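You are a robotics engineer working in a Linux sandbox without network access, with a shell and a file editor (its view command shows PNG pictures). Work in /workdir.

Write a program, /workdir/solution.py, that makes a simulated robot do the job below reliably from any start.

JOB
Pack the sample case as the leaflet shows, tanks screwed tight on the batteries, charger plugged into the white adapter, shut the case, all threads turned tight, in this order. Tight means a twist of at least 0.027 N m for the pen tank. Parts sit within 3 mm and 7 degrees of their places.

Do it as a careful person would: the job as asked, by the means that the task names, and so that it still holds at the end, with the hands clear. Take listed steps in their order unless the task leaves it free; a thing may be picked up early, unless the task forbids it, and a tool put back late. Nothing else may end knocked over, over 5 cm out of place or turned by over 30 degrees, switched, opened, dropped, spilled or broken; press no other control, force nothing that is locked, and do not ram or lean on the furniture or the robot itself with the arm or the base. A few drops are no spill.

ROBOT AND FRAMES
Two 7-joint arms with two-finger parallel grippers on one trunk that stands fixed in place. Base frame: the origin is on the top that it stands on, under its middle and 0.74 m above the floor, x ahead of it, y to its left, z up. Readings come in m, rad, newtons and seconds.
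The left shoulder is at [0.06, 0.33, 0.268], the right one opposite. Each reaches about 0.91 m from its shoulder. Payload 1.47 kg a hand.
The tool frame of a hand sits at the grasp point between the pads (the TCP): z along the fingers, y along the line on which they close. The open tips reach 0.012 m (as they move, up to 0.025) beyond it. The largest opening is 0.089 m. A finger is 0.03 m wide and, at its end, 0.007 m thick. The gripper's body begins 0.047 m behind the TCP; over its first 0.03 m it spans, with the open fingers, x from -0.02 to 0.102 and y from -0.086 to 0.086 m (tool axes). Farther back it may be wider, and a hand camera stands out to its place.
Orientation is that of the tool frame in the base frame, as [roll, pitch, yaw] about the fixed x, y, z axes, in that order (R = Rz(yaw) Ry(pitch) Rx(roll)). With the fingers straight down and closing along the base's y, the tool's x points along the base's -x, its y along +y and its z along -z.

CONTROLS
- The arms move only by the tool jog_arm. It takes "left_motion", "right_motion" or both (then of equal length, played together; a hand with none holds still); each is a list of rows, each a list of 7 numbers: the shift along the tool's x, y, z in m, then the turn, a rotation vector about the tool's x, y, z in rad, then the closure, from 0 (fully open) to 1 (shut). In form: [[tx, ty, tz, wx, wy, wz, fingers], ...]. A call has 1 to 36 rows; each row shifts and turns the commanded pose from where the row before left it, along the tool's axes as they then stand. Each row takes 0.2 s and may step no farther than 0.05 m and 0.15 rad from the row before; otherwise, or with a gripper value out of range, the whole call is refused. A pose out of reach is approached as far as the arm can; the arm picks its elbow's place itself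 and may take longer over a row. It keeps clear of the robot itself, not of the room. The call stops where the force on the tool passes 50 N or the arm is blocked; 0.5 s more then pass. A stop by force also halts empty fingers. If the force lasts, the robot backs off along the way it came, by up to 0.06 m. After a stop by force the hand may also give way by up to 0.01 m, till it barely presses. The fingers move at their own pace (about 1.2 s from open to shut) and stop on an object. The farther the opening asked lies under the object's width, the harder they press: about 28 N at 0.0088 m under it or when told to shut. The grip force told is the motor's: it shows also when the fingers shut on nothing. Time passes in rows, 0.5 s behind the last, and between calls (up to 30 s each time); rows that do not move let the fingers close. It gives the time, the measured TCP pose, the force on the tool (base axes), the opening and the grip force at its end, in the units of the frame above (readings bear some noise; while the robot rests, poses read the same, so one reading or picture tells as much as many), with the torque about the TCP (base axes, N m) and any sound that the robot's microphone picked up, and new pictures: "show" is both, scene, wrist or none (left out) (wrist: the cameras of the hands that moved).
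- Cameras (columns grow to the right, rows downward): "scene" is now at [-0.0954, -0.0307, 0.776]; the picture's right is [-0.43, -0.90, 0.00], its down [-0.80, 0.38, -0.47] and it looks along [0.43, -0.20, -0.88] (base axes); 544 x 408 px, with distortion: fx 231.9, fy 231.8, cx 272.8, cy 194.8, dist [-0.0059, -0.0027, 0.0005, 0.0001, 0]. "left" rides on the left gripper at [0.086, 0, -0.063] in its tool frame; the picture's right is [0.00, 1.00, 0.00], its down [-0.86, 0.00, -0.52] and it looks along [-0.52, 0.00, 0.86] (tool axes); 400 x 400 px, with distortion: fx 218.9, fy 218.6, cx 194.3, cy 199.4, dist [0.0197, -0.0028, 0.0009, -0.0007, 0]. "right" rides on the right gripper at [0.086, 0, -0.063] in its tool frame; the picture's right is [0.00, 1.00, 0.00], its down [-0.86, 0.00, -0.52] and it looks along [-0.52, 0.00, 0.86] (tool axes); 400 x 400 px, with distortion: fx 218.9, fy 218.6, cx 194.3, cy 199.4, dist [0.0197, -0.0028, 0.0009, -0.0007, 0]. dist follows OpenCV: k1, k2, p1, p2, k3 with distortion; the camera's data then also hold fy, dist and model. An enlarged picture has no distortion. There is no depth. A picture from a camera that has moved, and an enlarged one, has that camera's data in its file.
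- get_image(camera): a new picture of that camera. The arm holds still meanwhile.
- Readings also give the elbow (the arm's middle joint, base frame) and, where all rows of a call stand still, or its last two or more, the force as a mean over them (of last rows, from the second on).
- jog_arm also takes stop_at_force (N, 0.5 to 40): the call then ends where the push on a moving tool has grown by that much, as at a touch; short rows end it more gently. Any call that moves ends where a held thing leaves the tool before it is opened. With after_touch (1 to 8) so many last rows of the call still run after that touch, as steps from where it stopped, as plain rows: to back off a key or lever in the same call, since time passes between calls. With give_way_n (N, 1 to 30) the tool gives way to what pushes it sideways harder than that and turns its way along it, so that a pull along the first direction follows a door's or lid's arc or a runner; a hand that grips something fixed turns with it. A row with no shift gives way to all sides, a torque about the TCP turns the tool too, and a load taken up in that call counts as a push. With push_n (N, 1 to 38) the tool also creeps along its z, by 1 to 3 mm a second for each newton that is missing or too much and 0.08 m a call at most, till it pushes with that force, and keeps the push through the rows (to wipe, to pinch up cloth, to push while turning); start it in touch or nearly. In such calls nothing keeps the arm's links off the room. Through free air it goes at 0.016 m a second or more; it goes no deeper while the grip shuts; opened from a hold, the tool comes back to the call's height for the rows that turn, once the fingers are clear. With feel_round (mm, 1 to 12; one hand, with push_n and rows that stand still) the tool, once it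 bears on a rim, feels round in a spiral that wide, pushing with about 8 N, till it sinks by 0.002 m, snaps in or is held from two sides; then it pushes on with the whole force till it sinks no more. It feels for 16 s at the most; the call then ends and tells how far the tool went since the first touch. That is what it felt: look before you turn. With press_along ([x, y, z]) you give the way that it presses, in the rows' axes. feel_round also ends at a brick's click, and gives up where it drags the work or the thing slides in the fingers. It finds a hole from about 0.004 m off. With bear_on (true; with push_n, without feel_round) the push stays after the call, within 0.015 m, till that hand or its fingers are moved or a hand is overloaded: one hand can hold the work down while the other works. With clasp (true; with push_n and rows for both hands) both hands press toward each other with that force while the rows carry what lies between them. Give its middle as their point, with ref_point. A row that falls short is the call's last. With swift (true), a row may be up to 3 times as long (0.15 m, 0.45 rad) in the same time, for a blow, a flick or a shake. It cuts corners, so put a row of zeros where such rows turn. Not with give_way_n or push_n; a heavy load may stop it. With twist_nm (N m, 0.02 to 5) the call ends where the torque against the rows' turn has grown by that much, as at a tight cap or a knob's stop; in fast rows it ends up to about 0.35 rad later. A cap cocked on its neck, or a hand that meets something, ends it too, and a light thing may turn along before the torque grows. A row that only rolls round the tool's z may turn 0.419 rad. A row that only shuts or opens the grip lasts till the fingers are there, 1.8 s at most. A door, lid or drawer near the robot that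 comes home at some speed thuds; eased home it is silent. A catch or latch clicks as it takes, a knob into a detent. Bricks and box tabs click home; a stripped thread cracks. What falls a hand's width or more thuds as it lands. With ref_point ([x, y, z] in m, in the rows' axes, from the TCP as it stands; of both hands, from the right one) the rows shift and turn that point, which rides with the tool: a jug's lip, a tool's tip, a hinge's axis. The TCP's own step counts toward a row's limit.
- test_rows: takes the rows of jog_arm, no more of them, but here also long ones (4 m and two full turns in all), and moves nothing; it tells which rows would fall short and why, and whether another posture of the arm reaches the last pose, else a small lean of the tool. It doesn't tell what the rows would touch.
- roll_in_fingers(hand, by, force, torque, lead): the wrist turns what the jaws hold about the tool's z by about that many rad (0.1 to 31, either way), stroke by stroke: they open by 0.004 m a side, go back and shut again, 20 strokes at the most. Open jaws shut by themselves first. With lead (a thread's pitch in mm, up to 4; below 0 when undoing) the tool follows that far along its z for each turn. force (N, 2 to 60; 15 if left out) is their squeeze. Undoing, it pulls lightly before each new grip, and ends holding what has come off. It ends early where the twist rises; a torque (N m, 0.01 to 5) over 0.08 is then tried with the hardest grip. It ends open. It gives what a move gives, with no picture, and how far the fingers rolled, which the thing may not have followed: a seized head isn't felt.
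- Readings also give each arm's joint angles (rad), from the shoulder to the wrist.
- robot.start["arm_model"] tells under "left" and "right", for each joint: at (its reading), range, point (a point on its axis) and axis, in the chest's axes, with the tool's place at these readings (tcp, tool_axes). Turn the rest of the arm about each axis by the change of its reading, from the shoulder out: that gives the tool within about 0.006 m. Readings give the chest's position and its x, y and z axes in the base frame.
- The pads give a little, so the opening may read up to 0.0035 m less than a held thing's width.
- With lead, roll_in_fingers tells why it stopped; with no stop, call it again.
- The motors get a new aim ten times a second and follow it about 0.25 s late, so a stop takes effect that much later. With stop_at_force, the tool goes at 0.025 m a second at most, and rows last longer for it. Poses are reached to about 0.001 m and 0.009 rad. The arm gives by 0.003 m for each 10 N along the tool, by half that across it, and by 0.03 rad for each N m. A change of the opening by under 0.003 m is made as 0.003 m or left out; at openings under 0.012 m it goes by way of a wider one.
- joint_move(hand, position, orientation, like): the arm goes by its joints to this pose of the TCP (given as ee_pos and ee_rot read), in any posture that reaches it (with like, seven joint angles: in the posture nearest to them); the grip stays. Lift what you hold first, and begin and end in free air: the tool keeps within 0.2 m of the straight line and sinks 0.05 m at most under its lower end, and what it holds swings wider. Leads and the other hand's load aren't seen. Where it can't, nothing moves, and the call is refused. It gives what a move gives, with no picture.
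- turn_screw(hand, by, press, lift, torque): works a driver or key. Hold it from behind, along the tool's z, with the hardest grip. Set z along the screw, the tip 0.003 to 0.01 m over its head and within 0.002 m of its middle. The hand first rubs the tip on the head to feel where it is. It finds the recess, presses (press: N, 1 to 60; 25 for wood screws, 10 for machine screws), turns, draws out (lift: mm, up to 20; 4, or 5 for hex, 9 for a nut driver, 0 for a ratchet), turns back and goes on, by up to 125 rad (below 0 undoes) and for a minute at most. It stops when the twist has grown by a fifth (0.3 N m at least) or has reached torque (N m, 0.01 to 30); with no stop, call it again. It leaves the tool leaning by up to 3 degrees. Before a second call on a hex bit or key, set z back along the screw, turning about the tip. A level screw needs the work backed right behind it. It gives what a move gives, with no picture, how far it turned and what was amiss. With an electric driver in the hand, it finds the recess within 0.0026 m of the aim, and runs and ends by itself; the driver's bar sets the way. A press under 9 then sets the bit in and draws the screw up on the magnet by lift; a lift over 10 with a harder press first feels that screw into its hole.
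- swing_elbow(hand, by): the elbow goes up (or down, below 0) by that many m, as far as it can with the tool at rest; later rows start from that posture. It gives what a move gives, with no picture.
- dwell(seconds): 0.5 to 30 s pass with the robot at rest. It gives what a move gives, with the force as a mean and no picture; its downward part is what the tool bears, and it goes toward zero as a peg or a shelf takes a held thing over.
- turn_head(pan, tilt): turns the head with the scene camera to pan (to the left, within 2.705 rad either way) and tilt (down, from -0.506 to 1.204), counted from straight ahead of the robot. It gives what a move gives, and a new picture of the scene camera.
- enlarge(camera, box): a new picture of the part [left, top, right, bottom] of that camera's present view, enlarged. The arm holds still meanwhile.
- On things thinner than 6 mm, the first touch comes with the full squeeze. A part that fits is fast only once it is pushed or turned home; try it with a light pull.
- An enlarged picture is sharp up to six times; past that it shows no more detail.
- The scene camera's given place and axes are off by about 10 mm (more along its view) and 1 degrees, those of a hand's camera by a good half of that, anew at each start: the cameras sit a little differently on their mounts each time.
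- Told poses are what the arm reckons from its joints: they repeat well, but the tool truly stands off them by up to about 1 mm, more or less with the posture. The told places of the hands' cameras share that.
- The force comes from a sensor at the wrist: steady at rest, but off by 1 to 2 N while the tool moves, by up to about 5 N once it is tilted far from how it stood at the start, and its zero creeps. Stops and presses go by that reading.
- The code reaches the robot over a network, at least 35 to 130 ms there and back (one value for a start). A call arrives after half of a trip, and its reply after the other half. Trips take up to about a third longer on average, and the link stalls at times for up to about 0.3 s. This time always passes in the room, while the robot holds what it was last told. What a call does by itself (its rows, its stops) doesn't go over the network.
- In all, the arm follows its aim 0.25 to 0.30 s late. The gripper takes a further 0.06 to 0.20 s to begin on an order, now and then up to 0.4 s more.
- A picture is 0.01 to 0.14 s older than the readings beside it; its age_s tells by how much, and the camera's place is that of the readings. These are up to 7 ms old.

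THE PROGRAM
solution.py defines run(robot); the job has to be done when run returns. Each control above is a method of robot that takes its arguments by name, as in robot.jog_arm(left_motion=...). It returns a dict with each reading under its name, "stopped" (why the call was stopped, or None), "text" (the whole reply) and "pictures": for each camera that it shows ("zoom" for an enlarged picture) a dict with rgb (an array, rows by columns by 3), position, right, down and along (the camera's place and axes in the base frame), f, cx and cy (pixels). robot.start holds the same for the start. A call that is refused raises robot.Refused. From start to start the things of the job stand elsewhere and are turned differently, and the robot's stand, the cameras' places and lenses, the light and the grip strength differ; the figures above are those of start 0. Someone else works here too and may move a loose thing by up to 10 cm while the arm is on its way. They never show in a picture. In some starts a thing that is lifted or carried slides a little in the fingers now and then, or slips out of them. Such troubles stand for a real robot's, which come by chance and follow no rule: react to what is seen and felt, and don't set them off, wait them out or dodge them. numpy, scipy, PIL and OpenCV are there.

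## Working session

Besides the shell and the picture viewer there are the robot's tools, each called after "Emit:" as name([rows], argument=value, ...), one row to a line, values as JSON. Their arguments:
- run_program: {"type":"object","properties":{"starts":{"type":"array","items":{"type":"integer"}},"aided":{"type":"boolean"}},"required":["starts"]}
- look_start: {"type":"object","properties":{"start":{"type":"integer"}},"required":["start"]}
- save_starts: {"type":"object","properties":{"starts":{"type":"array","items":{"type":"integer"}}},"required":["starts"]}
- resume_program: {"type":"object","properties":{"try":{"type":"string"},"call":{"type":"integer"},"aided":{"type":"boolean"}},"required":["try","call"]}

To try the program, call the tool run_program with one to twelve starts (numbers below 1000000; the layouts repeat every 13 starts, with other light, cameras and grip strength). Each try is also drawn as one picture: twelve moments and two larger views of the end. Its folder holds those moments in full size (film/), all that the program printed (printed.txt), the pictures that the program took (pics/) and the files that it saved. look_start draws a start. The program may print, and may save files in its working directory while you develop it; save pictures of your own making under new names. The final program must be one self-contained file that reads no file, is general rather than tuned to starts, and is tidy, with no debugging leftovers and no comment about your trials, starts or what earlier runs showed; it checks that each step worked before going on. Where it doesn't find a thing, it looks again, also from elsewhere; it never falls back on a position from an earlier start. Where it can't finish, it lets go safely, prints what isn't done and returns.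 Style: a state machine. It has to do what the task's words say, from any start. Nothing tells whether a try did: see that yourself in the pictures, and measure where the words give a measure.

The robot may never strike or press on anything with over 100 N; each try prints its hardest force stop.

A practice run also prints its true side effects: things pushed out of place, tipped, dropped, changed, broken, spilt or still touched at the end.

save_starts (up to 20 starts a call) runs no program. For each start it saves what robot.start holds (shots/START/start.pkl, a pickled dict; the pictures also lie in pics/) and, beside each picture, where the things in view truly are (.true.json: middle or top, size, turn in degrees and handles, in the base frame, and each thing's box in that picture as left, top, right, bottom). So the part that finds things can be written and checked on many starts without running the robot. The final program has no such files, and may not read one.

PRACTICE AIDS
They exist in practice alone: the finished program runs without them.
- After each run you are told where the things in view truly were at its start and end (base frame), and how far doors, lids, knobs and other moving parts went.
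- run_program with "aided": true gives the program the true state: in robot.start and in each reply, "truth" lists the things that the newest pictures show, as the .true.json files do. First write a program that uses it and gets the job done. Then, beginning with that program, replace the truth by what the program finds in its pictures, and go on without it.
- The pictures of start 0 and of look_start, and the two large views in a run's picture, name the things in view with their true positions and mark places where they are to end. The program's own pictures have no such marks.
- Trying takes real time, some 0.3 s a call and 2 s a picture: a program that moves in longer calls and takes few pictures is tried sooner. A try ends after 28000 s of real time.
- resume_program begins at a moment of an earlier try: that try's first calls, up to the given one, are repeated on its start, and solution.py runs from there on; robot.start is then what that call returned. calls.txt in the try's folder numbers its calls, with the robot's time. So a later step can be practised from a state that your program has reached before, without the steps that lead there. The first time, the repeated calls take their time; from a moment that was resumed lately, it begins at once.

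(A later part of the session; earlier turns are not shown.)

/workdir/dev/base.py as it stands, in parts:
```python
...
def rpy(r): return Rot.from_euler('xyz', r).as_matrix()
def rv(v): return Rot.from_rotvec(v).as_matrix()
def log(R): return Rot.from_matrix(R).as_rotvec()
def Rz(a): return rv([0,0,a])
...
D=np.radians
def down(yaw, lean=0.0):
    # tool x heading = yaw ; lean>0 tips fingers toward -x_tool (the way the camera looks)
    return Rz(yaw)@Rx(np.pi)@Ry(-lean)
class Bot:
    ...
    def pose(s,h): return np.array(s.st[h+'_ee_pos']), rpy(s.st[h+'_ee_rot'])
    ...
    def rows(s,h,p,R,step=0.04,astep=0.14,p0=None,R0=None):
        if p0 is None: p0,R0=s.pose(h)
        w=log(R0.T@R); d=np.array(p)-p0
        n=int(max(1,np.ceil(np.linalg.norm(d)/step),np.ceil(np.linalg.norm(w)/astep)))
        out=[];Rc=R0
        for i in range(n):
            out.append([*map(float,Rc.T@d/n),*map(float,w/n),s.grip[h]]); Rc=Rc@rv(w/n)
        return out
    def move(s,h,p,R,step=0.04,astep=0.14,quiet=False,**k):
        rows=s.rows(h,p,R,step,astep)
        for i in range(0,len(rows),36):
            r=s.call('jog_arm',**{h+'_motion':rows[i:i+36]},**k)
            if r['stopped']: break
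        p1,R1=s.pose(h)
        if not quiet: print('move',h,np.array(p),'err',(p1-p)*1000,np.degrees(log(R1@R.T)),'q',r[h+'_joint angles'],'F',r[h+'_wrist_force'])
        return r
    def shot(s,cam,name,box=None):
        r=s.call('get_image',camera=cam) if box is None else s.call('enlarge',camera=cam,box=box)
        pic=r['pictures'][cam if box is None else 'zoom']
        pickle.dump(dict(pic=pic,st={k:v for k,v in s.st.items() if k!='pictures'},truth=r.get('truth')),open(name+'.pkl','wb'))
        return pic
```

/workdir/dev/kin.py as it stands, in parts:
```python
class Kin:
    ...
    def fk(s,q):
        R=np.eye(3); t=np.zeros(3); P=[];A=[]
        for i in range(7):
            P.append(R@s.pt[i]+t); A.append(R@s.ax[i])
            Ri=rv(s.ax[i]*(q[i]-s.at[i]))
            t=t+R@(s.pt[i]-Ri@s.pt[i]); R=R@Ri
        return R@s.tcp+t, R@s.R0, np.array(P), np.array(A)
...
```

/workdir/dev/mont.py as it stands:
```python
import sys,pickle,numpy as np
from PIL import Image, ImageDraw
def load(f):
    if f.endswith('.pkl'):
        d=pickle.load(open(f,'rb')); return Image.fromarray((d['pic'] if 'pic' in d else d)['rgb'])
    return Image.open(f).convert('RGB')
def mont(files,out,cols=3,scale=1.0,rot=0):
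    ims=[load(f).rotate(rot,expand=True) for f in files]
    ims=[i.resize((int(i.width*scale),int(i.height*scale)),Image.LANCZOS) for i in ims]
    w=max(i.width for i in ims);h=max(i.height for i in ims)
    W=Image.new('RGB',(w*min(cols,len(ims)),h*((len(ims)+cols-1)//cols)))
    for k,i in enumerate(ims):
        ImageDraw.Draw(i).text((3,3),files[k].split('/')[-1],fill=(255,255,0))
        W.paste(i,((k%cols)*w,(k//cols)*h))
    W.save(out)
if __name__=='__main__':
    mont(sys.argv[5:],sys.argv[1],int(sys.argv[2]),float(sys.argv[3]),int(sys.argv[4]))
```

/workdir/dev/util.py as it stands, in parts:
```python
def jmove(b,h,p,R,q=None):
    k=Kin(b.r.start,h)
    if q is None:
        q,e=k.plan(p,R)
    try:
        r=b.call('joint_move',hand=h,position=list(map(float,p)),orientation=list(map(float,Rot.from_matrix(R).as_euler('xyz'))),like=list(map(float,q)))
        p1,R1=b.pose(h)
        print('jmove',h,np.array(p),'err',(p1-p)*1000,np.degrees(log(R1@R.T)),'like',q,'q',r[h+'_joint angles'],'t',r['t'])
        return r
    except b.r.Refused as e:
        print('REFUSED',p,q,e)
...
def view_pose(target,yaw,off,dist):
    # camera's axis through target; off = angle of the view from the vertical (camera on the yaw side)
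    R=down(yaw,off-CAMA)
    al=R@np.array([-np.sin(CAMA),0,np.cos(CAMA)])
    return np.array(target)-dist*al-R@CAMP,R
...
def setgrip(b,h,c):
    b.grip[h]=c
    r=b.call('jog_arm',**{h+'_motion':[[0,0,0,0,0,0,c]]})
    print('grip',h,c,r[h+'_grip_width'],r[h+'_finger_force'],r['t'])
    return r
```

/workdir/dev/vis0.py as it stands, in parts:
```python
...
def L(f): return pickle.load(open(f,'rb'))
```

View /workdir/pics/m1.png

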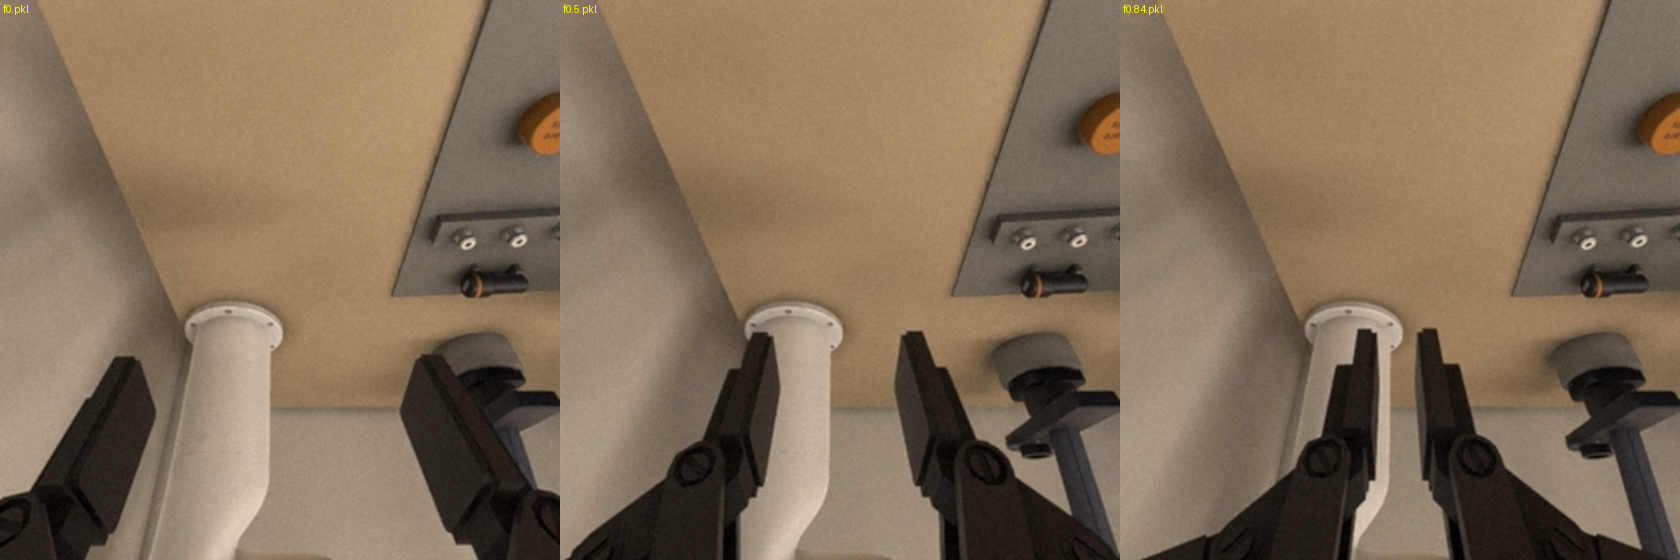

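```bash
cd /workdir; cat > /tmp/t.py <<'EOF'
exec(open('dev/base.py').read()); exec(open('dev/vis0.py').read()); exec(open('dev/kin.py').read())
import glob
st=L('shots/0/start.pkl'); K={h:Kin(st,h) for h in ['left','right']}
for run,names,h in [('006','tank0 tank1 tank2 tin0 tin1 coil0 coil1 chg0 chg1','left'),('006','bat0 bat1 bat2 bot0 case0 case0_0 case0_1 case1 case1_1 case2','right'),('007','a1 a2 a3 f0 f0.5 f0.84','left')]:
  for n in names.split():
    d=L(f'runs/{run}_start0/{n}.pkl'); p=d['pic']; s=d['st']; R=rpy(s[h+'_ee_rot'])
    pk,Rk=K[h].fk(s[h+'_joint angles'])[:2]
    print(n,h,1000*R.T@(p['position']-s[h+'_ee_pos']),R.T@p['right'],R.T@p['along'],'fk',1000*(pk-s[h+'_ee_pos']))
EOF
python3 /tmp/t.py
```

```text
tank0 left [ 86.2262  -0.0413 -62.9702] [-0.002   0.9999 -0.0022] [-0.5175  0.0009  0.8557] fk [-0.0469  0.2619  0.1792]
tank1 left [ 86.882    0.1245 -63.2978] [-0.0004  1.      0.0004] [-0.518  -0.0005  0.8554] fk [-1.1622 -0.2275 -0.4811]
tank2 left [ 86.1227   0.6842 -63.6342] [-0.0022  0.9999  0.003 ] [-0.5177 -0.0037  0.8556] fk [-0.344   0.1796  0.05  ]
tin0 left [ 86.3852   0.2171 -62.6929] [-0.0041  1.     -0.0017] [-0.5213 -0.0006  0.8534] fk [0.0847 0.4216 0.0386]
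tin1 left [ 86.8268  -0.0178 -63.3183] [-0.0008  1.      0.0002] [-0.5181 -0.0007  0.8553] fk [-0.1825 -0.5793  0.0258]
coil0 left [ 87.3344   0.0409 -63.1184] [-0.0011  1.     -0.0004] [-0.5195 -0.0003  0.8545] fk [-0.4182  0.236  -0.1513]
coil1 left [ 86.6398  -0.2282 -63.4532] [-0.0006  1.0001  0.0013] [-0.5191 -0.0014  0.8548] fk [-0.0079 -0.0136  0.1046]
chg0 left [ 86.7854  -0.2765 -63.0776] [-0.0009  1.     -0.001 ] [-0.5176  0.0003  0.8557] fk [-0.0018  0.3222 -0.0499]
chg1 left [ 86.7912  -0.7551 -63.5926] [-0.0004  1.0001  0.0011] [-0.5172 -0.0011  0.8558] fk [0.8076 0.6425 0.4517]
bat0 right [ 85.6297   0.2885 -63.5628] [-0.0007  1.     -0.0025] [-0.5177  0.0017  0.8556] fk [-0.1683  0.6442 -0.4243]
bat1 right [ 85.5423  -0.1062 -63.058 ] [-0.001  1.    -0.   ] [-0.5168 -0.0005  0.8561] fk [-0.4658  0.2754 -0.2069]
bat2 right [ 86.0776  -0.6803 -62.9561] [-0.0003  1.     -0.0014] [-0.5181  0.0009  0.8553] fk [-0.2066 -0.28   -0.3337]
bot0 right [ 85.4532   0.2379 -63.0066] [-0.0016  1.     -0.0016] [-0.52    0.0006  0.8542] fk [ 0.128  -0.1114  0.1976]
case0 right [ 85.3214   0.3742 -62.4911] [-0.0002  1.     -0.0002] [-0.5192  0.0002  0.8547] fk [0.3299 0.2004 0.0645]
case0_0 right [ 85.3214   0.3742 -62.4911] [-0.0003  1.      0.0002] [-0.5193 -0.0003  0.8545] fk [0.3299 0.2004 0.0645]
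case0_1 right [ 85.3811   0.4706 -62.5756] [-0.0003  1.      0.0005] [-0.5194 -0.0005  0.8545] fk [0.3299 0.2004 0.0645]
case1 right [ 85.0657   0.2892 -62.9251] [-0.0018  1.     -0.0005] [-0.5187 -0.0005  0.8549] fk [-0.185   0.0838  0.0905]
case1_1 right [ 85.0913   0.3858 -62.9267] [-0.0018  1.     -0.0005] [-0.5187 -0.0005  0.8549] fk [-0.185   0.0838  0.0905]
case2 right [ 85.7561   1.0676 -63.104 ] [-0.0004  1.     -0.0012] [-0.5178  0.0007  0.8556] fk [-0.6465 -0.0561  0.0335]
a1 left [ 86.2445   0.5301 -63.5972] [0.     1.     0.0002] [-0.5186 -0.0002  0.855 ] fk [-0.5681 -0.1282 -0.7552]
a2 left [ 86.1007   0.5237 -63.5456] [0.0006 1.     0.0012] [-0.5169 -0.0007  0.8561] fk [-0.5501 -0.405   0.0162]
a3 left [ 86.0149   0.5236 -63.5971] [0.0006 1.     0.0012] [-0.517  -0.0007  0.856 ] fk [-0.5501 -0.405   0.0162]
f0 left [ 86.4917  -0.192  -63.5979] [-0.0006  1.     -0.0013] [-0.5181  0.0008  0.8553] fk [ 0.1598 -0.56    0.2408]
f0.5 left [ 86.4917  -0.192  -63.5979] [-0.0007  1.     -0.0012] [-0.5181  0.0007  0.8553] fk [ 0.1598 -0.56    0.2408]
f0.84 left [ 86.4917  -0.192  -63.5979] [-0.0007  1.     -0.0012] [-0.5181  0.0007  0.8553] fk [ 0.1598 -0.56    0.2408]
```

```bash
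cd /workdir && python3 - <<'EOF'
s=open('dev/base.py').read()
s=s.replace("s.n=0\n","s.n=0; s.cmd={h:s.pose(h) for h in s.grip}\n")
s=s.replace("if p0 is None: p0,R0=s.pose(h)","if p0 is None: p0,R0=s.cmd[h]")
s=s.replace("""            if r['stopped']: break
""","""            if r['stopped']: break
        s.cmd[h]=(np.array(p,float),R) if not (r['stopped'] or any('out of reach' in x for x in r)) else s.pose(h)
        for x in r:
            if 'out of reach' in x: print(x,r[x])
""")
s=s.replace("truth=r.get('truth'))","truth=r.get('truth'),cmd=dict(s.cmd))")
open('dev/base.py','w').write(s)
s=open('dev/util.py').read()
s=s.replace("        p1,R1=b.pose(h)\n","        p1,R1=b.pose(h); b.cmd[h]=(np.array(p,float),R)\n")
s=s.replace("    print('grip',h,c","    if 0: print('grip',h,c")
s=s.replace("        print('jmove'","        if 0: print('jmove'")
open('dev/util.py','w').write(s)
EOF
cat > dev/e1.py <<'EOF'
def run(robot):
    b=Bot(robot)
    t=[x for x in robot.start['truth'] if x['name']=='sample case'][0]
    C=np.array(t['centre'])+[0,0,0.012]; cy=D(t['yaw']-90); Rc=Rz(cy)
    jmove(b,'right',[0.36,-0.62,0.3],down(D(-30)))
    jmove(b,'left',[0.40,0.1,0.3],down(D(0)))
    for h,park in [('left',[0.38,0.15,0.15]),('right',[0.38,-0.72,0.15])]:
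        b.move(h,np.array(park)+[0,0,0.1],down(0),quiet=True)
        b.move(h,park,down(0),quiet=True)
        for c,boxes in [(0,[[0,225,130,355],[265,225,395,355]]),(0.5,[[95,215,295,415-15]]),(0.84,[[130,220,260,350]])]:
            setgrip(b,h,c)
            for j,bx in enumerate(boxes): b.shot(h,f'{h}_f{c}_{j}',bx)
        b.move(h,np.array(park)+[0.04,0,0.15],down(0),quiet=True)
        b.move(h,[0.42,C[1],0.3],down(0),quiet=True)
        V=[(0,15,0.24,0.02,0.02),(0,40,0.2,0.02,0.05),(0,37,0.15,0.03,0.07),(45,35,0.22,0.04,0.05),(85,35,0.2,0.06,0.04),(40,15,0.2,0.06,0.04),(-40,35,0.22,0.04,0.04),(-80,35,0.2,0.06,0.0),(-10,55,0.25,0.02,0.03)]
        if h=='right': V=[(0,20,0.24,0.04,0.0),(0,40,0.2,0.03,-0.05),(0,37,0.15,0.03,0.07),(45,35,0.22,0.06,0.0),(85,35,0.2,0.07,-0.03),(40,20,0.2,0.07,0.04),(-40,35,0.22,0.06,0.0),(-80,35,0.2,0.07,0.04),(-10,55,0.25,0.02,-0.04)]
        for k,(yaw,off,dist,x,y) in enumerate(V):
            P=C+Rc@[x,y,0]
            p,R=view_pose(P,cy+D(yaw),D(off),dist)
            b.move(h,p,R,quiet=True)
            b.shot(h,f'{h}_c{k}',[90,70,300,280])
            if k==2:
                for j,d in enumerate([0.0003,0.0003,0.0003,-0.0003,-0.0003]):
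                    p=p+[d,d,d]; b.move(h,p,R,quiet=True); b.shot(h,f'{h}_s{j}',[90,70,300,280])
        b.move(h,[0.42,C[1],0.3],down(0),quiet=True)
        b.move(h,np.array(park)+[0,0,0.15],down(0),quiet=True)
EOF
cat dev/base.py dev/kin.py dev/util.py dev/e1.py > solution.py
```

```text
(no output)
```

Emit:
run_program(starts=[0,3,7], aided=true)

```text
start 0: the program ran to its end; ended at 88 s after 84 calls; force stops 0; side effects: none; picture: runs/008_start0/film.png
truly, at the start (base frame, m): sample case middle [0.294, -0.224, 0.013], turned 75.0 degrees; white pen battery middle [0.31, -0.514, 0.02], turned -157.0 degrees; purple pen battery middle [0.264, -0.534, 0.02], turned -157.0 degrees; cherry sample bottle middle [0.162, -0.579, 0.02], turned -67.0 degrees; white mains adapter middle [0.178, -0.044, 0.02], turned 93.0 degrees; car adapter middle [0.168, 0.054, 0.02], turned -177.0 degrees; seal tin middle [0.321, 0.093, 0.014], turned 93.0 degrees; pen tank middle [0.372, -0.016, 0.02], turned -177.0 degrees; pen tank middle [0.322, -0.018, 0.02], turned -177.0 degrees; plug-in charger middle [0.252, -0.04, 0.02], turned 93.0 degrees; parts board middle [0.264, 0.035, 0.009], turned 93.0 degrees; sample case lid middle [0.179, -0.194, 0.113], turned to 98.0 degrees (shut 0.0, open 100.0)
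truly, at the end (base frame, m): sample case middle [0.294, -0.224, 0.013], turned 75.0 degrees; white pen battery middle [0.31, -0.514, 0.02], turned -157.0 degrees; purple pen battery middle [0.264, -0.534, 0.02], turned -157.0 degrees; tobacco sample bottle middle [0.182, -0.625, 0.02], turned -67.0 degrees; menthol sample bottle middle [0.143, -0.533, 0.02], turned -67.0 degrees; vanilla sample bottle middle [0.202, -0.671, 0.02], turned -67.0 degrees; cherry sample bottle middle [0.162, -0.579, 0.02], turned -67.0 degrees; white mains adapter middle [0.178, -0.044, 0.02], turned 93.0 degrees; car adapter middle [0.168, 0.054, 0.02], turned -177.0 degrees; seal tin middle [0.321, 0.093, 0.014], turned 93.0 degrees; pen tank middle [0.372, -0.016, 0.02], turned -177.0 degrees; pen tank middle [0.322, -0.018, 0.02], turned -177.0 degrees; plug-in charger middle [0.252, -0.04, 0.02], turned 93.0 degrees; parts board middle [0.264, 0.035, 0.009], turned 93.0 degrees; parts board middle [0.226, -0.584, 0.009], turned 113.0 degrees; sample case lid middle [0.179, -0.194, 0.113], turned to 98.0 degrees (shut 0.0, open 100.0)
truly, parts that move: sample case lid turns from 0 (shut) to 100 (open) degrees: 98 at the start, 98 to 98 on the way, 98 at the end
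left hand out of reach, approached as far as the arm can row 5 (row 5: the arm is stretched; short by 0.006 m and 0.105 rad)

start 3: the program ran to its end; ended at 90 s after 84 calls; force stops 0; side effects: none; picture: runs/008_start3/film.png
truly, at the start (base frame, m): sample case middle [0.281, -0.243, 0.013], turned 84.0 degrees; white pen battery middle [0.332, -0.58, 0.02], turned 152.0 degrees; purple pen battery middle [0.288, -0.557, 0.02], turned 152.0 degrees; tobacco sample bottle middle [0.167, -0.549, 0.02], turned -118.0 degrees; menthol sample bottle middle [0.214, -0.461, 0.02], turned -118.0 degrees; vanilla sample bottle middle [0.143, -0.593, 0.02], turned -118.0 degrees; cherry sample bottle middle [0.19, -0.505, 0.02], turned -118.0 degrees; white mains adapter middle [0.162, -0.039, 0.02], turned 92.0 degrees; car adapter middle [0.153, 0.06, 0.02], turned -178.0 degrees; spare coil middle [0.221, 0.039, 0.02], turned 92.0 degrees; spare coil middle [0.22, 0.079, 0.02], turned 92.0 degrees; spare coil middle [0.218, 0.119, 0.02], turned 92.0 degrees; seal tin middle [0.307, 0.097, 0.014], turned 92.0 degrees; pen tank middle [0.356, -0.013, 0.02], turned -178.0 degrees; pen tank middle [0.306, -0.015, 0.02], turned -178.0 degrees; plug-in charger middle [0.236, -0.036, 0.02], turned 92.0 degrees
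truly, at the end (base frame, m): sample case middle [0.281, -0.243, 0.013], turned 84.0 degrees; white pen battery middle [0.332, -0.58, 0.02], turned 152.0 degrees; purple pen battery middle [0.288, -0.557, 0.02], turned 152.0 degrees; tobacco sample bottle middle [0.167, -0.549, 0.02], turned -118.0 degrees; menthol sample bottle middle [0.214, -0.461, 0.02], turned -118.0 degrees; vanilla sample bottle middle [0.143, -0.593, 0.02], turned -118.0 degrees; cherry sample bottle middle [0.19, -0.505, 0.02], turned -118.0 degrees; white mains adapter middle [0.162, -0.039, 0.02], turned 92.0 degrees; car adapter middle [0.153, 0.06, 0.02], turned -178.0 degrees; spare coil middle [0.221, 0.039, 0.02], turned 92.0 degrees; spare coil middle [0.22, 0.079, 0.02], turned 92.0 degrees; spare coil middle [0.218, 0.119, 0.02], turned 92.0 degrees; seal tin middle [0.307, 0.097, 0.014], turned 92.0 degrees; pen tank middle [0.356, -0.013, 0.02], turned -178.0 degrees; pen tank middle [0.306, -0.015, 0.02], turned -178.0 degrees; plug-in charger middle [0.236, -0.036, 0.02], turned 92.0 degrees
left hand out of reach, approached as far as the arm can row 10 (row 10: the arm is stretched; short by 0.017 m and 0.0 rad)
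left hand out of reach, approached as far as the arm can row 4 (row 4: the arm is stretched; short by 0.004 m and 0.07 rad)
left hand out of reach, approached as far as the arm can row 6 (row 6: the arm is stretched; short by 0.023 m and 0.14 rad)

start 7: the program ran to its end; ended at 84 s after 84 calls; force stops 0; side effects: none; picture: runs/008_start7/film.png
truly, at the start (base frame, m): sample case middle [0.3, -0.206, 0.013], turned 88.0 degrees; white pen battery middle [0.353, -0.453, 0.02], turned -175.0 degrees; purple pen battery middle [0.303, -0.458, 0.02], turned -175.0 degrees; tobacco sample bottle middle [0.198, -0.519, 0.02], turned -85.0 degrees; menthol sample bottle middle [0.188, -0.42, 0.02], turned -85.0 degrees; vanilla sample bottle middle [0.203, -0.569, 0.02], turned -85.0 degrees; cherry sample bottle middle [0.193, -0.469, 0.02], turned -85.0 degrees; white mains adapter middle [0.154, 0.009, 0.02], turned 96.0 degrees; car adapter middle [0.139, 0.107, 0.02], turned -174.0 degrees; spare coil middle [0.199, 0.169, 0.02], turned 96.0 degrees; seal tin middle [0.289, 0.154, 0.014], turned 96.0 degrees; pen tank middle [0.346, 0.048, 0.02], turned -174.0 degrees; pen tank middle [0.296, 0.042, 0.02], turned -174.0 degrees; plug-in charger middle [0.228, 0.016, 0.02], turned 96.0 degrees; sample case leaflet middle [-0.051, -0.613, 0.133], turned 87.0 degrees; sample case lid middle [0.178, -0.202, 0.112], turned to 100.0 degrees (shut 0.0, open 100.0)
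truly, at the end (base frame, m): sample case middle [0.3, -0.206, 0.013], turned 88.0 degrees; white pen battery middle [0.353, -0.453, 0.02], turned -175.0 degrees; purple pen battery middle [0.303, -0.458, 0.02], turned -175.0 degrees; tobacco sample bottle middle [0.198, -0.519, 0.02], turned -85.0 degrees; menthol sample bottle middle [0.188, -0.42, 0.02], turned -85.0 degrees; vanilla sample bottle middle [0.203, -0.569, 0.02], turned -85.0 degrees; cherry sample bottle middle [0.193, -0.469, 0.02], turned -85.0 degrees; white mains adapter middle [0.154, 0.009, 0.02], turned 96.0 degrees; car adapter middle [0.139, 0.107, 0.02], turned -174.0 degrees; seal tin middle [0.289, 0.154, 0.014], turned 96.0 degrees; pen tank middle [0.346, 0.048, 0.02], turned -174.0 degrees; pen tank middle [0.296, 0.042, 0.02], turned -174.0 degrees; plug-in charger middle [0.228, 0.016, 0.02], turned 96.0 degrees; parts board middle [0.236, 0.093, 0.009], turned 96.0 degrees; parts board middle [0.252, -0.494, 0.009], turned 95.0 degrees; sample case lid middle [0.178, -0.202, 0.112], turned to 100.0 degrees (shut 0.0, open 100.0)
truly, parts that move: sample case lid turns from 0 (shut) to 100 (open) degrees: 100 at the start, 100 to 100 on the way, 100 at the end
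left hand out of reach, approached as far as the arm can row 9 (row 9: the arm is stretched; short by 0.004 m and 0.07 rad)
```

```bash
cd /workdir; cat > /tmp/t.py <<'EOF'
exec(open('dev/base.py').read()); exec(open('dev/vis0.py').read()); exec(open('dev/kin.py').read())
for h in ['right']:
  for n in 'f0_0 f0_1 f0.84_0 c0 c1 c2 s0 s1 s2 s3 s4 c3 c4 c5 c6 c7 c8'.split():
    d=L(f'runs/008_start0/{h}_{n}.pkl'); p=d['pic']; s=d['st']; R=rpy(s[h+'_ee_rot']); pc,Rc=d['cmd'][h]
    Rcam=Rot.from_matrix(np.c_[p['right'],p['down'],p['along']]).as_matrix()
    a=np.arctan2(0.518,0.8555); M=np.array([[0,1,0],[-np.cos(a),0,-np.sin(a)],[-np.sin(a),0,np.cos(a)]]).T
    Rt=Rcam@M.T; pt=p['position']-Rt@[0.086,0,-0.063]
    print(n,'cam-cmd',np.round(1000*(pt-pc),2),np.round(1000*log(Rt@Rc.T),1),' ee-cmd',np.round(1000*(s[h+'_ee_pos']-pc),2),np.round(1000*log(R@Rc.T),1))
EOF
python3 /tmp/t.py; R=runs/008_start; python3 dev/mont.py pics/m1.png 4 1 0 ${R}0/left_f{0_0,0_1,0.5_0,0.84_0}.pkl ${R}3/right_c{0,1,2,4}.pkl ${R}7/right_c{0,1}.pkl ${R}7/left_c{2,4}.pkl
```

```text
f0_0 cam-cmd [-0.94 -0.02 -0.12] [ 0.7 -2.5 -1.6]  ee-cmd [-0.3  0.1  0.1] [ 1.6 -4.   0. ]
f0_1 cam-cmd [-0.94 -0.02 -0.12] [ 0.7 -2.5 -1.6]  ee-cmd [-0.3  0.1  0.1] [ 1.6 -4.   0. ]
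f0.84_0 cam-cmd [-0.95 -0.01 -0.11] [ 0.8 -2.4 -1.6]  ee-cmd [-0.3  0.1  0.1] [ 1.6 -2.   0. ]
c0 cam-cmd [-1.08 -0.66 -0.23] [-2.  2. -0.]  ee-cmd [-0.29 -0.11 -0.38] [-1.2  1.6 -0.5]
c1 cam-cmd [-1.1  -0.07  0.19] [ 0.9 -3.6  2.7]  ee-cmd [-0.61  0.21  0.38] [ 3.  -2.7  3.2]
c2 cam-cmd [-0.58  0.62  0.29] [ 1.  -0.4  0.6]  ee-cmd [-0.28  0.79  0.19] [ 1.4 -0.9  2.6]
s0 cam-cmd [-1.07  0.36 -0.11] [ 1.3 -0.5  0.3]  ee-cmd [-0.68  0.49 -0.11] [ 1.4 -0.9  2.6]
s1 cam-cmd [0.04 0.6  0.49] [ 1.6 -0.6  0. ]  ee-cmd [0.52 0.69 0.89] [ 1.4 -0.9  2.6]
s2 cam-cmd [-0.37  0.28  0.19] [ 1.4 -0.5  0.1]  ee-cmd [0.12 0.29 0.39] [ 1.4 -0.9  2.6]
s3 cam-cmd [-0.07  0.59  0.5 ] [ 1.5 -0.5  0.1]  ee-cmd [0.42 0.59 0.79] [ 1.4 -0.9  2.6]
s4 cam-cmd [-1.07  0.45 -0.31] [ 0.8 -0.4  0.1]  ee-cmd [-0.68  0.49 -0.21] [ 1.4 -0.9  2.6]
c3 cam-cmd [-0.48  0.14  0.44] [1.4 1.5 1. ]  ee-cmd [0.4  0.19 0.35] [0.7 2.  1.3]
c4 cam-cmd [-1.04  0.36 -0.33] [ 2.3  3.  -1. ]  ee-cmd [-0.16  0.38 -0.27] [1.7 3.2 2. ]
c5 cam-cmd [-0.91  0.52  0.29] [ 0.6  3.8 -1.5]  ee-cmd [0.06 0.33 0.2 ] [ 0.9  4.  -0.8]
c6 cam-cmd [-0.74  0.8  -0.1 ] [ 1.2 -1.5 -2.8]  ee-cmd [0.05 0.98 0.05] [ 3.2 -2.1 -2.3]
c7 cam-cmd [-1.07 -0.02  0.15] [ 3.  -1.6 -5.7]  ee-cmd [0.18 0.39 0.23] [ 4.2 -3.  -5.1]
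c8 cam-cmd [-0.9  -0.22  0.31] [-2.3  1.1  0.2]  ee-cmd [-0.36  0.04  0.31] [-1.6  0.   1. ]
```

View /workdir/pics/m1.png

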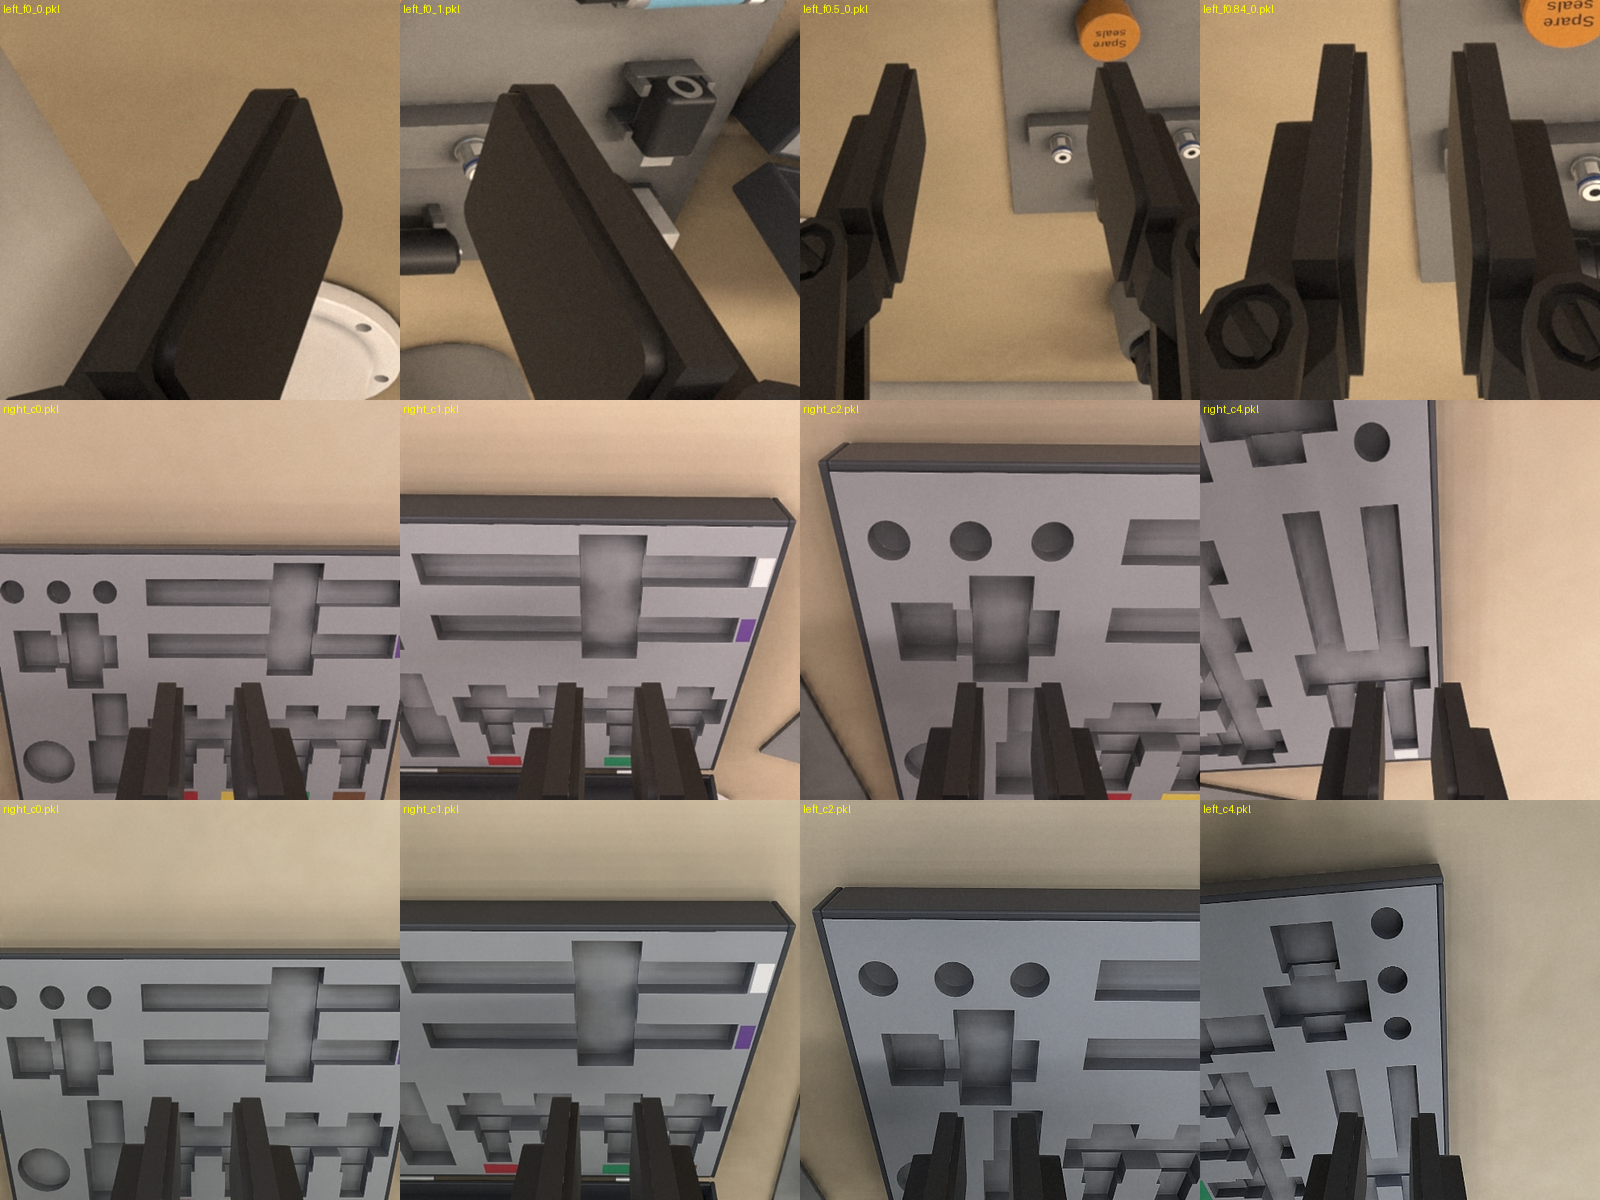

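```bash
cd /workdir; cat > dev/ba.py <<'EOF'
exec(open('/workdir/dev/base.py').read()); exec(open('/workdir/dev/vis0.py').read())
from PIL import Image
A0=np.arctan2(0.518,0.8555); M0=np.array([[0,1,0],[-np.cos(A0),0,-np.sin(A0)],[-np.sin(A0),0,np.cos(A0)]]).T; P0=np.array([0.086,0,-0.063])
def campose(p): return np.array(p['position']),Rot.from_matrix(np.c_[p['right'],p['down'],p['along']]).as_matrix()
def pix(p,c): return np.stack([p['cx']+p['f']*c[...,0]/c[...,2],p['cy']+p['f']*c[...,1]/c[...,2]],-1)
def gray(p): return cv2.GaussianBlur(p['rgb'].astype(np.float32).mean(2),(0,0),0.7)
def search(g,u,t,rng,pol=True):
    n=np.c_[t[:,1],-t[:,0]]
    s=np.arange(-rng-1,rng+1.01,0.5)
    prof=0
    for a in (-1.5,0,1.5):
        q=(u[:,None]+s[None,:,None]*n[:,None]+a*t[:,None]).astype(np.float32)
        prof=prof+cv2.remap(g,q[...,0],q[...,1],cv2.INTER_LINEAR,borderValue=np.nan)/3
    d=(prof[:,2:]-prof[:,:-2]); s=s[1:-1]
    if not pol: d=np.abs(d)
    ok=np.isfinite(d).all(1); d=np.nan_to_num(d)
    k=np.argmax((d*np.exp(-0.5*(s/rng)**2))[:,1:-1],1)+1; i=np.arange(len(k))
    for _ in range(2):
        k=np.clip(k+(d[i,k+1]>d[i,k])-1*(d[i,k-1]>d[i,k]),1,len(s)-2)
    a,b,c=d[i,k-1],d[i,k],d[i,k+1]
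    ok&=(b>=a)&(b>=c)&(b>2.0)
    off=s[k]+0.25*(a-c)/np.minimum(a-2*b+c,-1e-6)
    return u+off[:,None]*n,n,ok,b
# case model: rectangles x0,x1,y0,y1 ; circles x,y,r (mm)
RECTS=dict(penA=[56.4,71.4,-113.6,32.5],penB=[24,39.1,-113.6,32.5],pslot=[12.8,80.7,-66.4,-38.6],carh=[14.7,40.5,89.2,110.6],carb=[17.2,38.4,51.1,89.3],cslot=[3.6,51.7,60.8,82.7],
 chg=[-34.2,-0.2,46.9,68.1],adp=[-75.3,-34.1,42,73.2],bslot=[-39.2,-17.9,-121,34.5])
for i,y in enumerate([13.7,-24.4,-62.5,-100.6]):
    RECTS[f'b{i}']=[-51,-7.8,y-10,y+10]; RECTS[f'c{i}']=[-71.1,-50.9,y-8.1,y+8.1]
CIRC=dict(k0=[63.7,107.7,6.6],k1=[63.7,81.7,6.6],k2=[63.7,55.7,6.6],tin=[-52,100,16.2])
def case_samples():
    P=[];T=[];Jm=[];names=[];idx=0
    def inside(p,me,m):
        for k,r in RECTS.items():
            if k!=me and r[0]-m<p[0]<r[1]+m and r[2]-m<p[1]<r[3]+m: return True
    for k,r in RECTS.items():
        for e in range(4):
            ax=e//2; lo,hi=(r[2],r[3]) if ax==0 else (r[0],r[1])
            for s in np.linspace(lo+1.5,hi-1.5,max(2,int((hi-lo)/2.5))):
                p=[r[e],s] if ax==0 else [s,r[e]]
                if inside(p,k,1.0): continue
                n=np.zeros(2); n[ax]=1 if e%2 else -1
                P.append(p);T.append([n[1],-n[0]]);Jm.append([(idx+e,np.eye(2)[ax])])
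        names+=[f'{k}{e}' for e in range(4)]; idx+=4
    for k,c in CIRC.items():
        for a in np.linspace(0,2*np.pi,int(c[2]*3),endpoint=False):
            n=np.array([np.cos(a),np.sin(a)]); P.append(c[:2]+c[2]*n);T.append([n[1],-n[0]]);Jm.append([(idx,np.eye(2)[0]),(idx+1,np.eye(2)[1]),(idx+2,n)])
        idx+=3
    B=np.zeros((len(P),3,idx))
    for i,l in enumerate(Jm):
        for j,v in l: B[i,:2,j]=v
    return np.c_[P,np.zeros(len(P))]/1000,np.c_[T,np.zeros(len(P))],B
def fit_view(p,t,R,P,T,ranges=(14,10,6,4,2.5,2,2),mask=None):
    # t,R : camera pose in the model frame
    g=gray(p)
    for rng in ranges:
        c=(P-t)@R; u=pix(p,c); tt=pix(p,c+1e-4*T@R)-u; tt/=np.linalg.norm(tt,axis=1)[:,None]
        m,n,ok,st=search(g,u,tt,rng)
        if mask is not None: ok&=mask(u)
        for it in range(4):
            c=(P-t)@R; r=((pix(p,c)-m)*n).sum(1)
            dc=p['f']/c[:,2:]*np.c_[n,-(n*c[:,:2]).sum(1)/c[:,2]]
            J=np.c_[-dc,np.cross(dc,c)]
            w=ok*np.minimum(st/8,1)/(1+(r/max(0.3,rng/6))**2)**2
            d=-np.linalg.solve(J.T@(J*w[:,None])+np.diag([1e4]*3+[1e3]*3)*(rng>3),J.T@(w*r))
            t=t+R@d[:3];R=R@rv(d[3:])
    return t,R,r,w,J,dc,m
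def finger_mask(p):
    g=cv2.GaussianBlur(p['rgb'].astype(np.float32).mean(2),(0,0),1.5)
    def f(u):
        x=(u[:,0]-p['cx'])/p['f'];y=(u[:,1]-p['cy'])/p['f']
        return ~((y>0.03)&(np.abs(x)<0.19+0.45*(y-0.03)))
    return f
EOF
cat > /tmp/t.py <<'EOF'
exec(open('dev/ba.py').read())
import json
views=[]
for s in [0,3,7]:
    tr=[x for x in json.load(open(f'shots/{s}/pics/000_scene.true.json'))['things'] if x['name']=='sample case'][0]
    C=np.array(tr['centre'])+[0,0,0.012]; Rc=Rz(D(tr['yaw']-90))
    for h in ['left','right']:
        for n in [f'c{k}' for k in range(9)]+[f's{k}' for k in range(5)]:
            d=L(f'runs/008_start{s}/{h}_{n}.pkl'); t,R=campose(d['pic'])
            views.append(dict(s=s,h=h,n=n,d=d,t=Rc.T@(t-C),R=Rc.T@R,C=C,Rc=Rc))
for it in range(4):
    P,T,B=case_samples(); H=np.eye(B.shape[2])*1e3; G=np.zeros(B.shape[2])
    for v in views:
        p=v['d']['pic']
        v['t'],v['R'],r,w,J,dc,m=fit_view(p,v['t'],v['R'],P,T,(20,20,14,10,6,4,2.5,2,2) if it==0 else (4,2.5,2,2),finger_mask(p))
        v['rms']=np.sqrt((w*r*r).sum()/w.sum()); v['w']=w.sum()
        Jb=np.einsum('ni,nik->nk',dc@v['R'].T,B)
        A=J.T@(J*w[:,None]); Bm=J.T@(Jb*w[:,None])
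        if v['w']>60:
            H+=Jb.T@(Jb*w[:,None])-Bm.T@np.linalg.solve(A,Bm); G+=Jb.T@(w*r)-Bm.T@np.linalg.solve(A,J.T@(w*r))
    H+=np.eye(len(G))*1e6
    dx=-np.linalg.solve(H,G)*1000; i=0
    for k in RECTS: RECTS[k]=list(np.array(RECTS[k])+dx[i:i+4]); i+=4
    for k in CIRC: CIRC[k]=np.array(CIRC[k])+dx[i:i+3]; i+=3
    print(it,np.mean([v['rms'] for v in views]),sorted(int(v['w']) for v in views)[:12])
for k,r in RECTS.items(): print(k,np.round(r,2),'size',np.round([r[1]-r[0],r[3]-r[2]],2),'mid',np.round([(r[1]+r[0])/2,(r[3]+r[2])/2],2))
for k,r in CIRC.items(): print(k,np.round(r,2))
pickle.dump((views,RECTS,CIRC),open('/tmp/views.pkl','wb'))
EOF
python3 /tmp/t.py
```

```text
0 0.16426759586530415 [28, 31, 32, 32, 32, 33, 86, 86, 87, 87, 88, 89]
1 0.1241589049588156 [29, 31, 32, 33, 33, 35, 120, 122, 125, 126, 127, 127]
2 0.10801767566357205 [31, 32, 33, 33, 36, 37, 143, 143, 145, 145, 146, 149]
3 0.10476422020095005 [30, 32, 33, 33, 36, 37, 148, 150, 151, 151, 153, 154]
penA [  55.91   71.41 -113.62   32.44] size [ 15.49 146.06] mid [ 63.66 -40.59]
penB [  23.87   39.34 -113.53   32.43] size [ 15.47 145.96] mid [ 31.61 -40.55]
pslot [ 12.55  80.67 -66.66 -38.57] size [68.11 28.08] mid [ 46.61 -52.61]
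carh [ 14.37  40.82  88.91 110.59] size [26.45 21.68] mid [27.59 99.75]
carb [17.07 38.13 50.82 89.3 ] size [21.06 38.48] mid [27.6  70.06]
cslot [ 3.54 51.62 60.66 82.74] size [48.08 22.08] mid [27.58 71.7 ]
chg [-34.2    0.33  46.93  68.43] size [34.53 21.5 ] mid [-16.93  57.68]
adp [-75.42 -33.8   41.98  73.44] size [41.61 31.45] mid [-54.61  57.71]
bslot [ -39.56  -17.5  -119.82   34.63] size [ 22.06 154.44] mid [-28.53 -42.6 ]
b0 [-51.    -7.72   3.33  23.83] size [43.28 20.5 ] mid [-29.36  13.58]
c0 [-71.37 -50.9    5.57  21.6 ] size [20.47 16.03] mid [-61.13  13.58]
b1 [-51.    -7.73 -34.72 -14.25] size [43.27 20.46] mid [-29.37 -24.48]
c1 [-71.4  -50.9  -32.58 -16.49] size [20.5  16.09] mid [-61.15 -24.53]
b2 [-51.    -7.73 -72.85 -52.38] size [43.27 20.48] mid [-29.37 -62.62]
c2 [-71.4  -50.9  -70.64 -54.6 ] size [20.5  16.05] mid [-61.15 -62.62]
b3 [ -51.     -7.77 -110.91  -90.46] size [43.23 20.45] mid [ -29.39 -100.68]
c3 [ -71.27  -50.9  -108.73  -92.66] size [20.37 16.06] mid [ -61.08 -100.69]
k0 [ 63.64 107.75   6.68]
k1 [63.64 81.72  6.68]
k2 [63.64 55.67  6.68]
tin [-50.58 100.8   16.73]
```

```bash
cd /workdir; cat > /tmp/t2.py <<'EOF'
exec(open('dev/ba.py').read())
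from scipy.optimize import least_squares
views,RE,CI=pickle.load(open('/tmp/views.pkl','rb'))
SC=1.002
def tool(v,mode):
    h=v['h'];d=v['d']
    if mode=='cam':
        t,R=campose(d['pic']); R=R@M0.T; return t-R@P0,R
    if mode=='ee': return np.array(d['st'][h+'_ee_pos']),rpy(d['st'][h+'_ee_rot'])
    return d['cmd'][h]
HE={}
for s in [0,3,7]:
  for h in ['left','right']:
    V=[v for v in views if v['s']==s and v['h']==h and v['w']>60 and v['n'][0]=='c']
    for mode in ['cam','ee']:
        def res(x,V=V):
            Rc=V[0]['Rc']@rv(x[9:12]); C=V[0]['C']+x[6:9]; out=[]
            for v in V:
                p,R=tool(v,mode)
                Rcam=Rc@v['R']; tc=C+Rc@v['t']/SC
                Rt=Rcam@(M0@rv(x[3:6])).T; pt=tc-Rt@(P0+x[:3])
                out.append(np.r_[(pt-p)*1000,log(Rt@R.T)*250])
            return np.r_[np.concatenate(out),x[9:11]*2000]
        o=least_squares(res,np.zeros(12),x_scale=1e-3); r=o.fun[:-2].reshape(-1,6)
        print(s,h,mode,len(V),'mount',np.round(o.x[:6]*1000,1),'case',np.round(o.x[6:]*1000,1),'rms',np.round(np.sqrt((r**2).mean(0))*[1,1,1,4,4,4],2))
        HE[s,h,mode]=o.x
        if s==0:
            Vs=[v for v in views if v['s']==s and v['h']==h and v['n'] in 'c2 s0 s1 s2 s3 s4'.split() and v['w']>60]
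            if Vs: print(np.round(res(o.x,Vs)[:-2].reshape(-1,6)[:,:3].T,2))
pickle.dump(HE,open('/tmp/he.pkl','wb'))
EOF
python3 /tmp/t2.py
```

```text
0 left cam 9 mount [ 1.3 -1.   3.7 -5.4 -5.8  5.9] case [ 1.9  0.1 -0.8 -0.1  0.1  5.1] rms [0.21 0.22 0.19 1.18 1.58 0.96]
[[ 0.14 -0.24 -0.3  -0.16 -0.2  -0.31]
 [-0.13  0.03 -0.03 -0.08 -0.11  0.07]
 [-0.03 -0.26 -0.24 -0.03 -0.13 -0.28]]
0 left ee 9 mount [ 1.2 -0.8  2.  -5.4 -6.7  8.7] case [ 1.3 -0.1  0.6 -0.   0.   3.7] rms [0.17 0.11 0.12 0.75 0.79 0.7 ]
[[-0.04 -0.03 -0.08 -0.04 -0.08 -0.  ]
 [ 0.13  0.14  0.1  -0.05 -0.07  0.08]
 [-0.23 -0.02 -0.11 -0.31 -0.3  -0.13]]
0 right cam 9 mount [-2.9 -0.7  3.3 -5.1 -0.1 -4.5] case [-0.  -0.4  1.2 -0.1  0.1  4.7] rms [0.2  0.12 0.16 1.33 1.38 0.98]
[[-0.49 -0.3  -0.27 -0.32 -0.32 -0.36]
 [ 0.16  0.17  0.18  0.17  0.18  0.06]
 [-0.18 -0.09  0.08 -0.04 -0.06  0.01]]
0 right ee 9 mount [-2.7 -0.6  2.8 -4.6 -0.2 -3.1] case [ 1.  -0.2  1.6 -0.1  0.1  4.5] rms [0.08 0.12 0.11 0.76 1.1  0.74]
[[-0.1   0.   -0.06 -0.12 -0.12 -0.07]
 [ 0.22  0.27  0.31  0.38  0.41  0.25]
 [-0.06 -0.07 -0.3  -0.22 -0.33 -0.07]]
3 left cam 9 mount [ 1.5 -3.4  0.5 -4.4  3.8  3.8] case [ 0.4  1.4  1.4 -0.   0.  -6. ] rms [0.16 0.14 0.12 0.55 0.45 0.43]
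3 left ee 9 mount [ 1.4 -3.6  0.4 -3.3  5.1  2.7] case [ 0.7  1.1  0.9  0.   0.  -5.7] rms [0.13 0.1  0.18 0.85 0.61 0.85]
3 right cam 8 mount [-2.1 -2.8 -6.7 -7.3 -0.4  1.1] case [ 1.2  0.   1.  -0.  -0.  -5.8] rms [0.11 0.13 0.16 0.52 0.61 0.53]
3 right ee 8 mount [-2.  -3.  -7.  -7.2  1.3 -0.1] case [ 1.   0.9  1.4 -0.  -0.1 -4.7] rms [0.13 0.16 0.12 1.03 1.32 0.5 ]
7 left cam 9 mount [ 11.    3.3 -10.5  -0.1  -0.4  -8.6] case [ 1.4 -0.   1.1  0.1  0.1  4.6] rms [0.14 0.1  0.2  1.42 1.14 0.42]
7 left ee 9 mount [ 10.6   3.4 -11.2  -0.3  -1.1  -9.4] case [ 0.9  0.2  2.3  0.  -0.   4.4] rms [0.38 0.25 0.26 0.51 0.76 1.22]
7 right cam 9 mount [-1.7 -1.5 -0.8 -7.9 -3.8 -3. ] case [0.6 1.2 1.1 0.1 0.1 3.3] rms [0.08 0.12 0.2  1.31 0.95 0.43]
7 right ee 9 mount [-1.3 -1.3 -0.9 -8.2 -4.6 -3.8] case [ 1.2  0.1  1.3 -0.   0.   3. ] rms [0.13 0.12 0.13 0.91 0.66 1.13]
```

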